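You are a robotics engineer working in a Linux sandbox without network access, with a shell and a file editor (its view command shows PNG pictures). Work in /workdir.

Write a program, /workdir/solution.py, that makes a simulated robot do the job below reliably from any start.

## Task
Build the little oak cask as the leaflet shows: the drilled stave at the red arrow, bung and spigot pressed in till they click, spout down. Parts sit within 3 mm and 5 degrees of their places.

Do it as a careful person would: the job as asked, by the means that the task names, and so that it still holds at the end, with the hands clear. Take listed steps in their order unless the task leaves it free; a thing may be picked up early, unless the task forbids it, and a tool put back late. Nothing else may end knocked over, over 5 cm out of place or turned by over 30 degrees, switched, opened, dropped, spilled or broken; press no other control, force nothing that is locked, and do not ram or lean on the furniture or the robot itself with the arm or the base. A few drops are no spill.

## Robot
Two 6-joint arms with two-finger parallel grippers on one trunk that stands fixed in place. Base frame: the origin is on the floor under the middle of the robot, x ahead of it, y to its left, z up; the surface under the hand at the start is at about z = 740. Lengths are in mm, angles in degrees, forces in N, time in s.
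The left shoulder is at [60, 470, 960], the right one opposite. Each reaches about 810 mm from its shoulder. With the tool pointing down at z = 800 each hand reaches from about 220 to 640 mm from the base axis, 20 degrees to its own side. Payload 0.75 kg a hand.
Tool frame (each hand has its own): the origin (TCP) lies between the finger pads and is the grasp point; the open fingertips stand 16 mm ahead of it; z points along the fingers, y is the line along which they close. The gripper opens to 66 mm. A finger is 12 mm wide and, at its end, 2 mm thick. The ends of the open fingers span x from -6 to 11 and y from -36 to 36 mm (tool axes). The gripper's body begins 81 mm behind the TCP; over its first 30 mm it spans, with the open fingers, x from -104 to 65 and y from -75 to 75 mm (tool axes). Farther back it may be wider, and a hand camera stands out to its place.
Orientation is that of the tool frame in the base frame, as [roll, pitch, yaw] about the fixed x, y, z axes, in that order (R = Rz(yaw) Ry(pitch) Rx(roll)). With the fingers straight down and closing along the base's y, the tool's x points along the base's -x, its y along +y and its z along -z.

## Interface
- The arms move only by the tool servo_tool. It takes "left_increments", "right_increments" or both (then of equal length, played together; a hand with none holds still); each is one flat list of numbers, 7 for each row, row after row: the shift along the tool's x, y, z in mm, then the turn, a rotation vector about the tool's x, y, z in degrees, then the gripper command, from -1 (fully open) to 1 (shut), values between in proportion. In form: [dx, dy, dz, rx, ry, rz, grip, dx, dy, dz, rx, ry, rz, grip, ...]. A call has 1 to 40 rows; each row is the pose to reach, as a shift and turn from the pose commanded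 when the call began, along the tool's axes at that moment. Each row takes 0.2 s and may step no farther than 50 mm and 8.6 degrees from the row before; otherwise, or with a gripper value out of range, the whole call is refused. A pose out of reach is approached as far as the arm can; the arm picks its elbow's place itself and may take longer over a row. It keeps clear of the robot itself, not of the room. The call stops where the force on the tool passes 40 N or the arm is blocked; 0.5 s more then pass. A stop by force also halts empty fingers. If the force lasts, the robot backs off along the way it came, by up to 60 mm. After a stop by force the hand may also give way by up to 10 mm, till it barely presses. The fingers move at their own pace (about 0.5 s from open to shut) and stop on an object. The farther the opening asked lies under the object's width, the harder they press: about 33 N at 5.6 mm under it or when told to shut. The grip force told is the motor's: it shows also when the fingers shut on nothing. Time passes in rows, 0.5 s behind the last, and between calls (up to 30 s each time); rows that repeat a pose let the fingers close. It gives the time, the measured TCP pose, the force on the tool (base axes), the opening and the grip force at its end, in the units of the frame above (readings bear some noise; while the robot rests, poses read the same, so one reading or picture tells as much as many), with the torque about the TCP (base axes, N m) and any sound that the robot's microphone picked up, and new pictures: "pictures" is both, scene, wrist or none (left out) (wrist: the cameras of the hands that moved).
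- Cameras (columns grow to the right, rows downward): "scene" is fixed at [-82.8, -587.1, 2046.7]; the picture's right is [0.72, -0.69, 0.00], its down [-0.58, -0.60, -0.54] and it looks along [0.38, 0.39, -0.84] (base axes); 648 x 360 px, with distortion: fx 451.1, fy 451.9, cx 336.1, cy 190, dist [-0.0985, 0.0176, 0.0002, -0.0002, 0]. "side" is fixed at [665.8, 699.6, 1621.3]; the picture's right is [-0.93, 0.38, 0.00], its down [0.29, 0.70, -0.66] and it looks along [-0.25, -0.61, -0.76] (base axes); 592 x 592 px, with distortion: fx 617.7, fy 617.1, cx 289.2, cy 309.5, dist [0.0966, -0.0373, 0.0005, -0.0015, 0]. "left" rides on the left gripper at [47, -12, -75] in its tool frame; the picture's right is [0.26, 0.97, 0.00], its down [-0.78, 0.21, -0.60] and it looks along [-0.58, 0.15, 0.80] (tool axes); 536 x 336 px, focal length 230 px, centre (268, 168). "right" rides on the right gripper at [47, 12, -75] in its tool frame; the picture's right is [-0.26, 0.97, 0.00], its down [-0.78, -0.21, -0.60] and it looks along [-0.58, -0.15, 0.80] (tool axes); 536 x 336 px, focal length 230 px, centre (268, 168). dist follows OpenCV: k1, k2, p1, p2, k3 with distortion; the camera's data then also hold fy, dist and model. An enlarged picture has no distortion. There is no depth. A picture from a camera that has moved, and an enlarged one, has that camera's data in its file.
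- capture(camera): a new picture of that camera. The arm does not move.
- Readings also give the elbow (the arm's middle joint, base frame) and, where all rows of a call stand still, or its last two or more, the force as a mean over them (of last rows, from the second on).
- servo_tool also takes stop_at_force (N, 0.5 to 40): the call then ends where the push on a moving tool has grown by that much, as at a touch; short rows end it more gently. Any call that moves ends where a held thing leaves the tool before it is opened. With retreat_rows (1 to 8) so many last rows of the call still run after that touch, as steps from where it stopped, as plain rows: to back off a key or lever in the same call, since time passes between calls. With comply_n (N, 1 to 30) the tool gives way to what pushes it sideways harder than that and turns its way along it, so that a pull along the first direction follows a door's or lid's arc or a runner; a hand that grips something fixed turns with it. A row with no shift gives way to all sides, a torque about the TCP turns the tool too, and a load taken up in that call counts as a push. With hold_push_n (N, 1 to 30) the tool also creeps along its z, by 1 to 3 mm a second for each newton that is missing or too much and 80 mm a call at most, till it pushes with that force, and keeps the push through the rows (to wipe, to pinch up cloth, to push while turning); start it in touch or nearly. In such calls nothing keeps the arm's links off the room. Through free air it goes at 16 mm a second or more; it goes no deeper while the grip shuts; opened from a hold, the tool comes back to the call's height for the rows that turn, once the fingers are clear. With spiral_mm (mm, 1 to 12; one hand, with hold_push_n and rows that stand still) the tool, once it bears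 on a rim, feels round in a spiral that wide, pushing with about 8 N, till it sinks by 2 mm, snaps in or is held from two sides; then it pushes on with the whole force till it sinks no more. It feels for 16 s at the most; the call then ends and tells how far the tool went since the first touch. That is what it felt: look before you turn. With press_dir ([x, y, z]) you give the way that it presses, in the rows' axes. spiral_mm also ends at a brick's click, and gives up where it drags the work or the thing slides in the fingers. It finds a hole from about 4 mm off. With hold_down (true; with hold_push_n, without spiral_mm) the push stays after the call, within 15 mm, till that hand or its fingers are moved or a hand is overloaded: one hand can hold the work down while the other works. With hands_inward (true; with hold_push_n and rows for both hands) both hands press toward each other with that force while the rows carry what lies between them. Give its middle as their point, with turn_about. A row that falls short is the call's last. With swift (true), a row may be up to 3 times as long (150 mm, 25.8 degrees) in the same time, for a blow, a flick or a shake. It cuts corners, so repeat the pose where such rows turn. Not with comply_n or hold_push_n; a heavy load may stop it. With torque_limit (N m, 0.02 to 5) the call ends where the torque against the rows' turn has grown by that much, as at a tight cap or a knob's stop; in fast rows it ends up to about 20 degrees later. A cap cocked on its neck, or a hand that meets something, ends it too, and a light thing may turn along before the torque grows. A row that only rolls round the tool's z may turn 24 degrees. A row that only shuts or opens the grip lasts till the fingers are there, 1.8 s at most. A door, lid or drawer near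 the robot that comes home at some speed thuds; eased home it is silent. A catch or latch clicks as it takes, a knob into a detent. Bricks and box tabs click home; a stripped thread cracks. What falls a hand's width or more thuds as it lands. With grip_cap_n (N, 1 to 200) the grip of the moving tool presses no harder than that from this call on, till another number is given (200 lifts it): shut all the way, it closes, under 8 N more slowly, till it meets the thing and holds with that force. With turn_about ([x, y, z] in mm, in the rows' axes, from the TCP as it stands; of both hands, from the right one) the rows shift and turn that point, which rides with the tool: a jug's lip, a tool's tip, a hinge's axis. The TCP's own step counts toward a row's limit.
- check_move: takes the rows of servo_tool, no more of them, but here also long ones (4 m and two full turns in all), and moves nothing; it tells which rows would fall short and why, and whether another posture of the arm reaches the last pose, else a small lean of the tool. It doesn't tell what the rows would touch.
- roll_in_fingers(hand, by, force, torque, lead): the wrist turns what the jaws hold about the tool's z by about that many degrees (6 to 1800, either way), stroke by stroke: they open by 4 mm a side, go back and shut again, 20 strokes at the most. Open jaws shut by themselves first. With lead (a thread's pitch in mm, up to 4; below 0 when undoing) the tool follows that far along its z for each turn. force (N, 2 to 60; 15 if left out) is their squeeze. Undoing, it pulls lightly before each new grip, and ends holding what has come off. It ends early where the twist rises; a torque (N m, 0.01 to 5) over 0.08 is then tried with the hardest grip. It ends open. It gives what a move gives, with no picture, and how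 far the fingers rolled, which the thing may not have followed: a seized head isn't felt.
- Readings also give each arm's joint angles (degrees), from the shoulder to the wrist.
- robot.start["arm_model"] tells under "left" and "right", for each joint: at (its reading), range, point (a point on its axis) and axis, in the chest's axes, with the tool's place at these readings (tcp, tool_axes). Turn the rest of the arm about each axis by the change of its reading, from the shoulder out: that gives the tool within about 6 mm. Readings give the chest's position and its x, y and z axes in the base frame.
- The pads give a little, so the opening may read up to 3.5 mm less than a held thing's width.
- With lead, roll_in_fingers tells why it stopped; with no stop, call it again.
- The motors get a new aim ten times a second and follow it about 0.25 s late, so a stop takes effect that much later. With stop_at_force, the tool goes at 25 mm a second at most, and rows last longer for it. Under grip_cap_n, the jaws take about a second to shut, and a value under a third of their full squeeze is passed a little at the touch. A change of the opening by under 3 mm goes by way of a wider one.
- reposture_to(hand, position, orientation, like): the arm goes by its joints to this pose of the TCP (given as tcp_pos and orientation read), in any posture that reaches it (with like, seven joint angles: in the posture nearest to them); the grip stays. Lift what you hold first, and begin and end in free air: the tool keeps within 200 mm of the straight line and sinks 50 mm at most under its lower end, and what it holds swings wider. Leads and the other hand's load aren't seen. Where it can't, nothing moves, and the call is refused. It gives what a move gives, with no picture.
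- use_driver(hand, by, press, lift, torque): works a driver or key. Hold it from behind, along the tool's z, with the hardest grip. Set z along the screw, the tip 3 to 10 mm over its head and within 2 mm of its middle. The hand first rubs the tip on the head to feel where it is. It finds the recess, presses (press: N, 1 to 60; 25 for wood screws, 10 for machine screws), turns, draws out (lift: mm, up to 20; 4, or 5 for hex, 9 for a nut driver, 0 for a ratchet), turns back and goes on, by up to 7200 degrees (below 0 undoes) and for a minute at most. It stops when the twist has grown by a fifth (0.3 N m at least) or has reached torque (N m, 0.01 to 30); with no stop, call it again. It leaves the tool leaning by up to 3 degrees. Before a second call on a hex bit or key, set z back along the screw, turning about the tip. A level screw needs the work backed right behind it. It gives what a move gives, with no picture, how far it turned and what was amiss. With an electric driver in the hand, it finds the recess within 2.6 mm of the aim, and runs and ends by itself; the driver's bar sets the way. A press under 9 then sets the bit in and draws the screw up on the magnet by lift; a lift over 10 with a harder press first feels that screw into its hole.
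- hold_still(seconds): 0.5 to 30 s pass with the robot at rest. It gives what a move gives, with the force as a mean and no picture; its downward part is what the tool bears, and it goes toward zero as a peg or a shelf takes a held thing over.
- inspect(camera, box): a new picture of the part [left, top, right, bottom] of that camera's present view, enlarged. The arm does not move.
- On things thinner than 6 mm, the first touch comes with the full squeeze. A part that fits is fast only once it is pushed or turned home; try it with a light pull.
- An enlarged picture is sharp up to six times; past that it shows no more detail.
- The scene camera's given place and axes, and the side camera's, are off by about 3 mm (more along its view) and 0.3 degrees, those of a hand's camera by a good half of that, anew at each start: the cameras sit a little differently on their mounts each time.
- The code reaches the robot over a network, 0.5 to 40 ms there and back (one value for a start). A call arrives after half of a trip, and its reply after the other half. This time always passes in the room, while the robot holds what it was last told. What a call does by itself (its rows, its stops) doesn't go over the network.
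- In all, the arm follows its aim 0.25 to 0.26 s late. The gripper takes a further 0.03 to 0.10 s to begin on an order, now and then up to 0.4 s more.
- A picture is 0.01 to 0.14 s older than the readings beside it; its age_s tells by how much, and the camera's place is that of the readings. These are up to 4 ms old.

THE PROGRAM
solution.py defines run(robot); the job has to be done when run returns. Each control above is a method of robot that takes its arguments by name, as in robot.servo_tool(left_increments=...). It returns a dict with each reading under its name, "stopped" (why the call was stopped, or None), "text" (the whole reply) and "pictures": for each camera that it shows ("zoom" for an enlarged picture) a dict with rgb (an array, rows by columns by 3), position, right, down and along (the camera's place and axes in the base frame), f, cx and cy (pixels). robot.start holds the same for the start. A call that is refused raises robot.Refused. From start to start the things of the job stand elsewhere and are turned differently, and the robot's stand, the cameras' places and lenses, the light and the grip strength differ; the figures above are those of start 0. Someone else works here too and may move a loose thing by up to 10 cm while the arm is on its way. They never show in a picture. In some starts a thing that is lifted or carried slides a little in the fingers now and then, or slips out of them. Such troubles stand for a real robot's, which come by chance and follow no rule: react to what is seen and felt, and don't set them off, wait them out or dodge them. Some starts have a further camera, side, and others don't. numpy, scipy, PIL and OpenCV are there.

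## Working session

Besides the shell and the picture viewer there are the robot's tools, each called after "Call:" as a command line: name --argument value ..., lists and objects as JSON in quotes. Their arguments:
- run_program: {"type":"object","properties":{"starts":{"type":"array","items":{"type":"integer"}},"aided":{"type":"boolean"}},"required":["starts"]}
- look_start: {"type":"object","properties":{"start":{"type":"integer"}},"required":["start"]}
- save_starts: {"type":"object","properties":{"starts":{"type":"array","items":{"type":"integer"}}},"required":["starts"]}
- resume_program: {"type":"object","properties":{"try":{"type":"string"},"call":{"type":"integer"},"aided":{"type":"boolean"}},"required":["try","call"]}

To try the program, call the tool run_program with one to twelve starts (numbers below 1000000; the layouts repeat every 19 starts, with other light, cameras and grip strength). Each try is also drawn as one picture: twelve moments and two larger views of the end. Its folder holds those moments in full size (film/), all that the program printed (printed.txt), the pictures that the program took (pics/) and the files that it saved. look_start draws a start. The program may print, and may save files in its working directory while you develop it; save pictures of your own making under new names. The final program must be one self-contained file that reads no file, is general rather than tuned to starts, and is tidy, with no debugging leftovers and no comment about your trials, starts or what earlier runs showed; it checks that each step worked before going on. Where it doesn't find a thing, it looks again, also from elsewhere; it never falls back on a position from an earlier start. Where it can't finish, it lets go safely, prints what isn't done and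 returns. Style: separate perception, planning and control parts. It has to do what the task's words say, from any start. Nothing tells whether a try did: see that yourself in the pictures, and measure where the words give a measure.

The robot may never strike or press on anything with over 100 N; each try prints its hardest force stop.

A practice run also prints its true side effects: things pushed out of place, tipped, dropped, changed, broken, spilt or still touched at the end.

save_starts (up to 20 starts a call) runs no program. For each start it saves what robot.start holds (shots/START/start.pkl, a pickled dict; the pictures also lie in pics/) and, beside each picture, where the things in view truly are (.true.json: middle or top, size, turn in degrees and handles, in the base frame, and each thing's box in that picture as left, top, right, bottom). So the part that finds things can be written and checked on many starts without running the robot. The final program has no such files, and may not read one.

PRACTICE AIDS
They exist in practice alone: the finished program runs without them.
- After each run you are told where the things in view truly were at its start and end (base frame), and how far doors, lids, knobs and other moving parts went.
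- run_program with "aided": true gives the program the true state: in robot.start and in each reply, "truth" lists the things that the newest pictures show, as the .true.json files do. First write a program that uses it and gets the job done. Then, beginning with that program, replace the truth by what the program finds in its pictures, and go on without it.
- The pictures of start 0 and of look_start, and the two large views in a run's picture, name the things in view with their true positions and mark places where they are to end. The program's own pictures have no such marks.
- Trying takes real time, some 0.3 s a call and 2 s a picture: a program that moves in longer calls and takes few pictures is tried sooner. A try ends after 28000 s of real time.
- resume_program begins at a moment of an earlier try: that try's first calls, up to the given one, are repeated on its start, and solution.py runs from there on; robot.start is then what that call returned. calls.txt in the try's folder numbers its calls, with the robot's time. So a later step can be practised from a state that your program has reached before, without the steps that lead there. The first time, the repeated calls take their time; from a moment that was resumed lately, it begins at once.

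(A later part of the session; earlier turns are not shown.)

View /workdir/tmp/m.png

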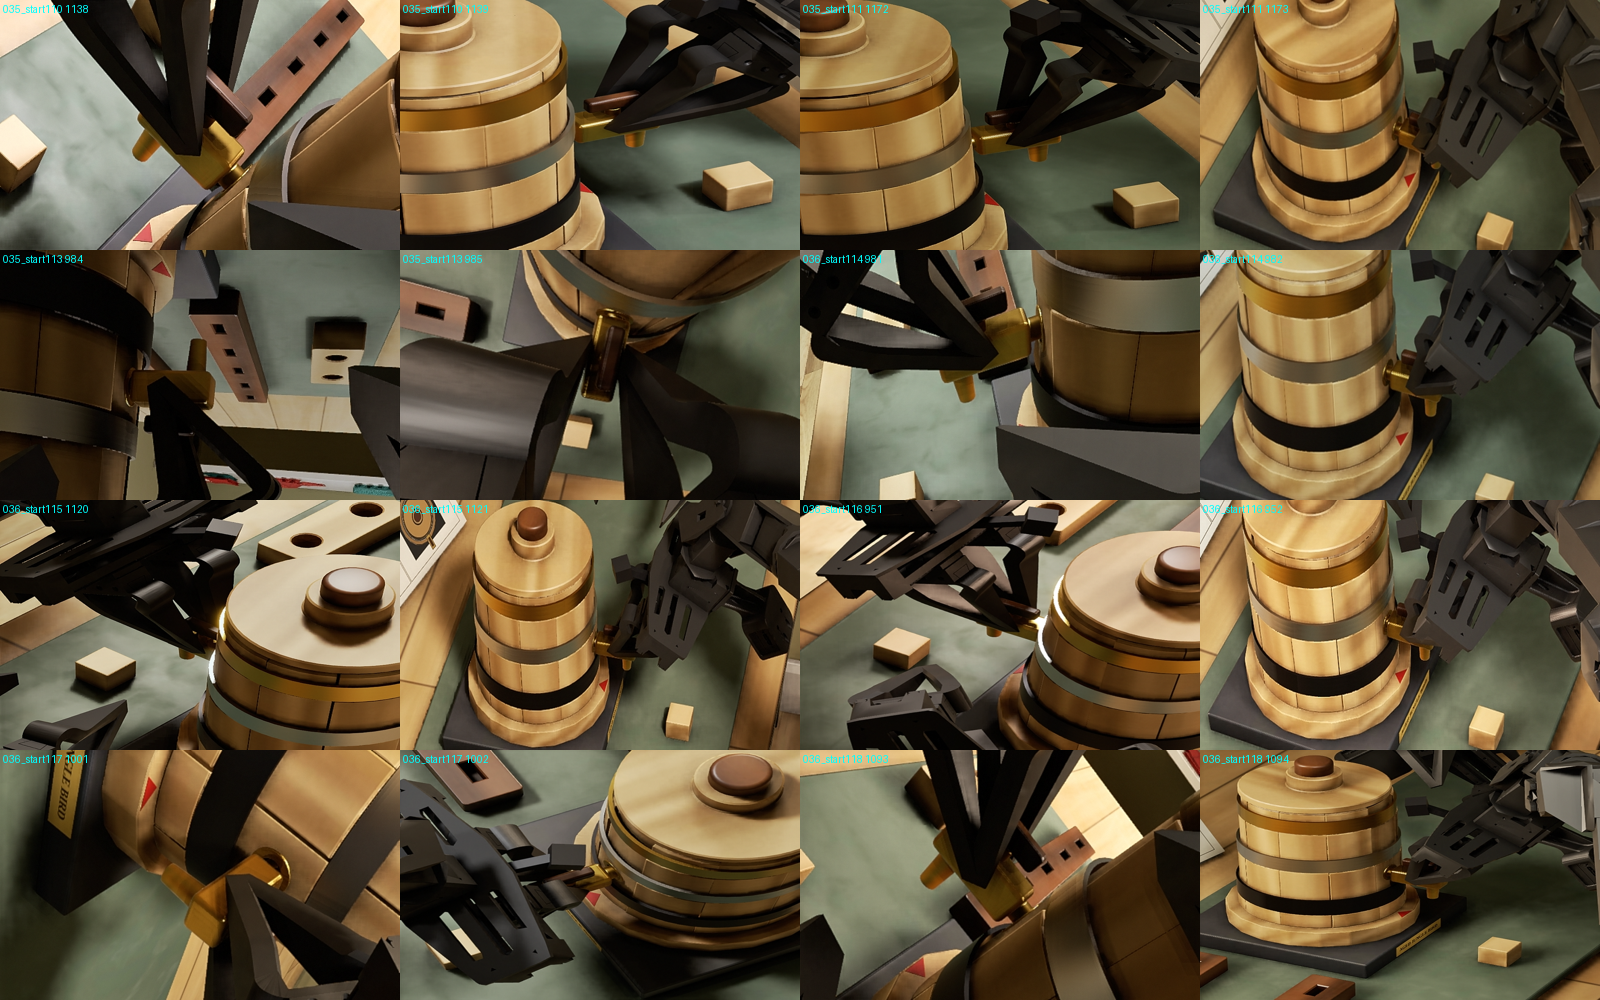

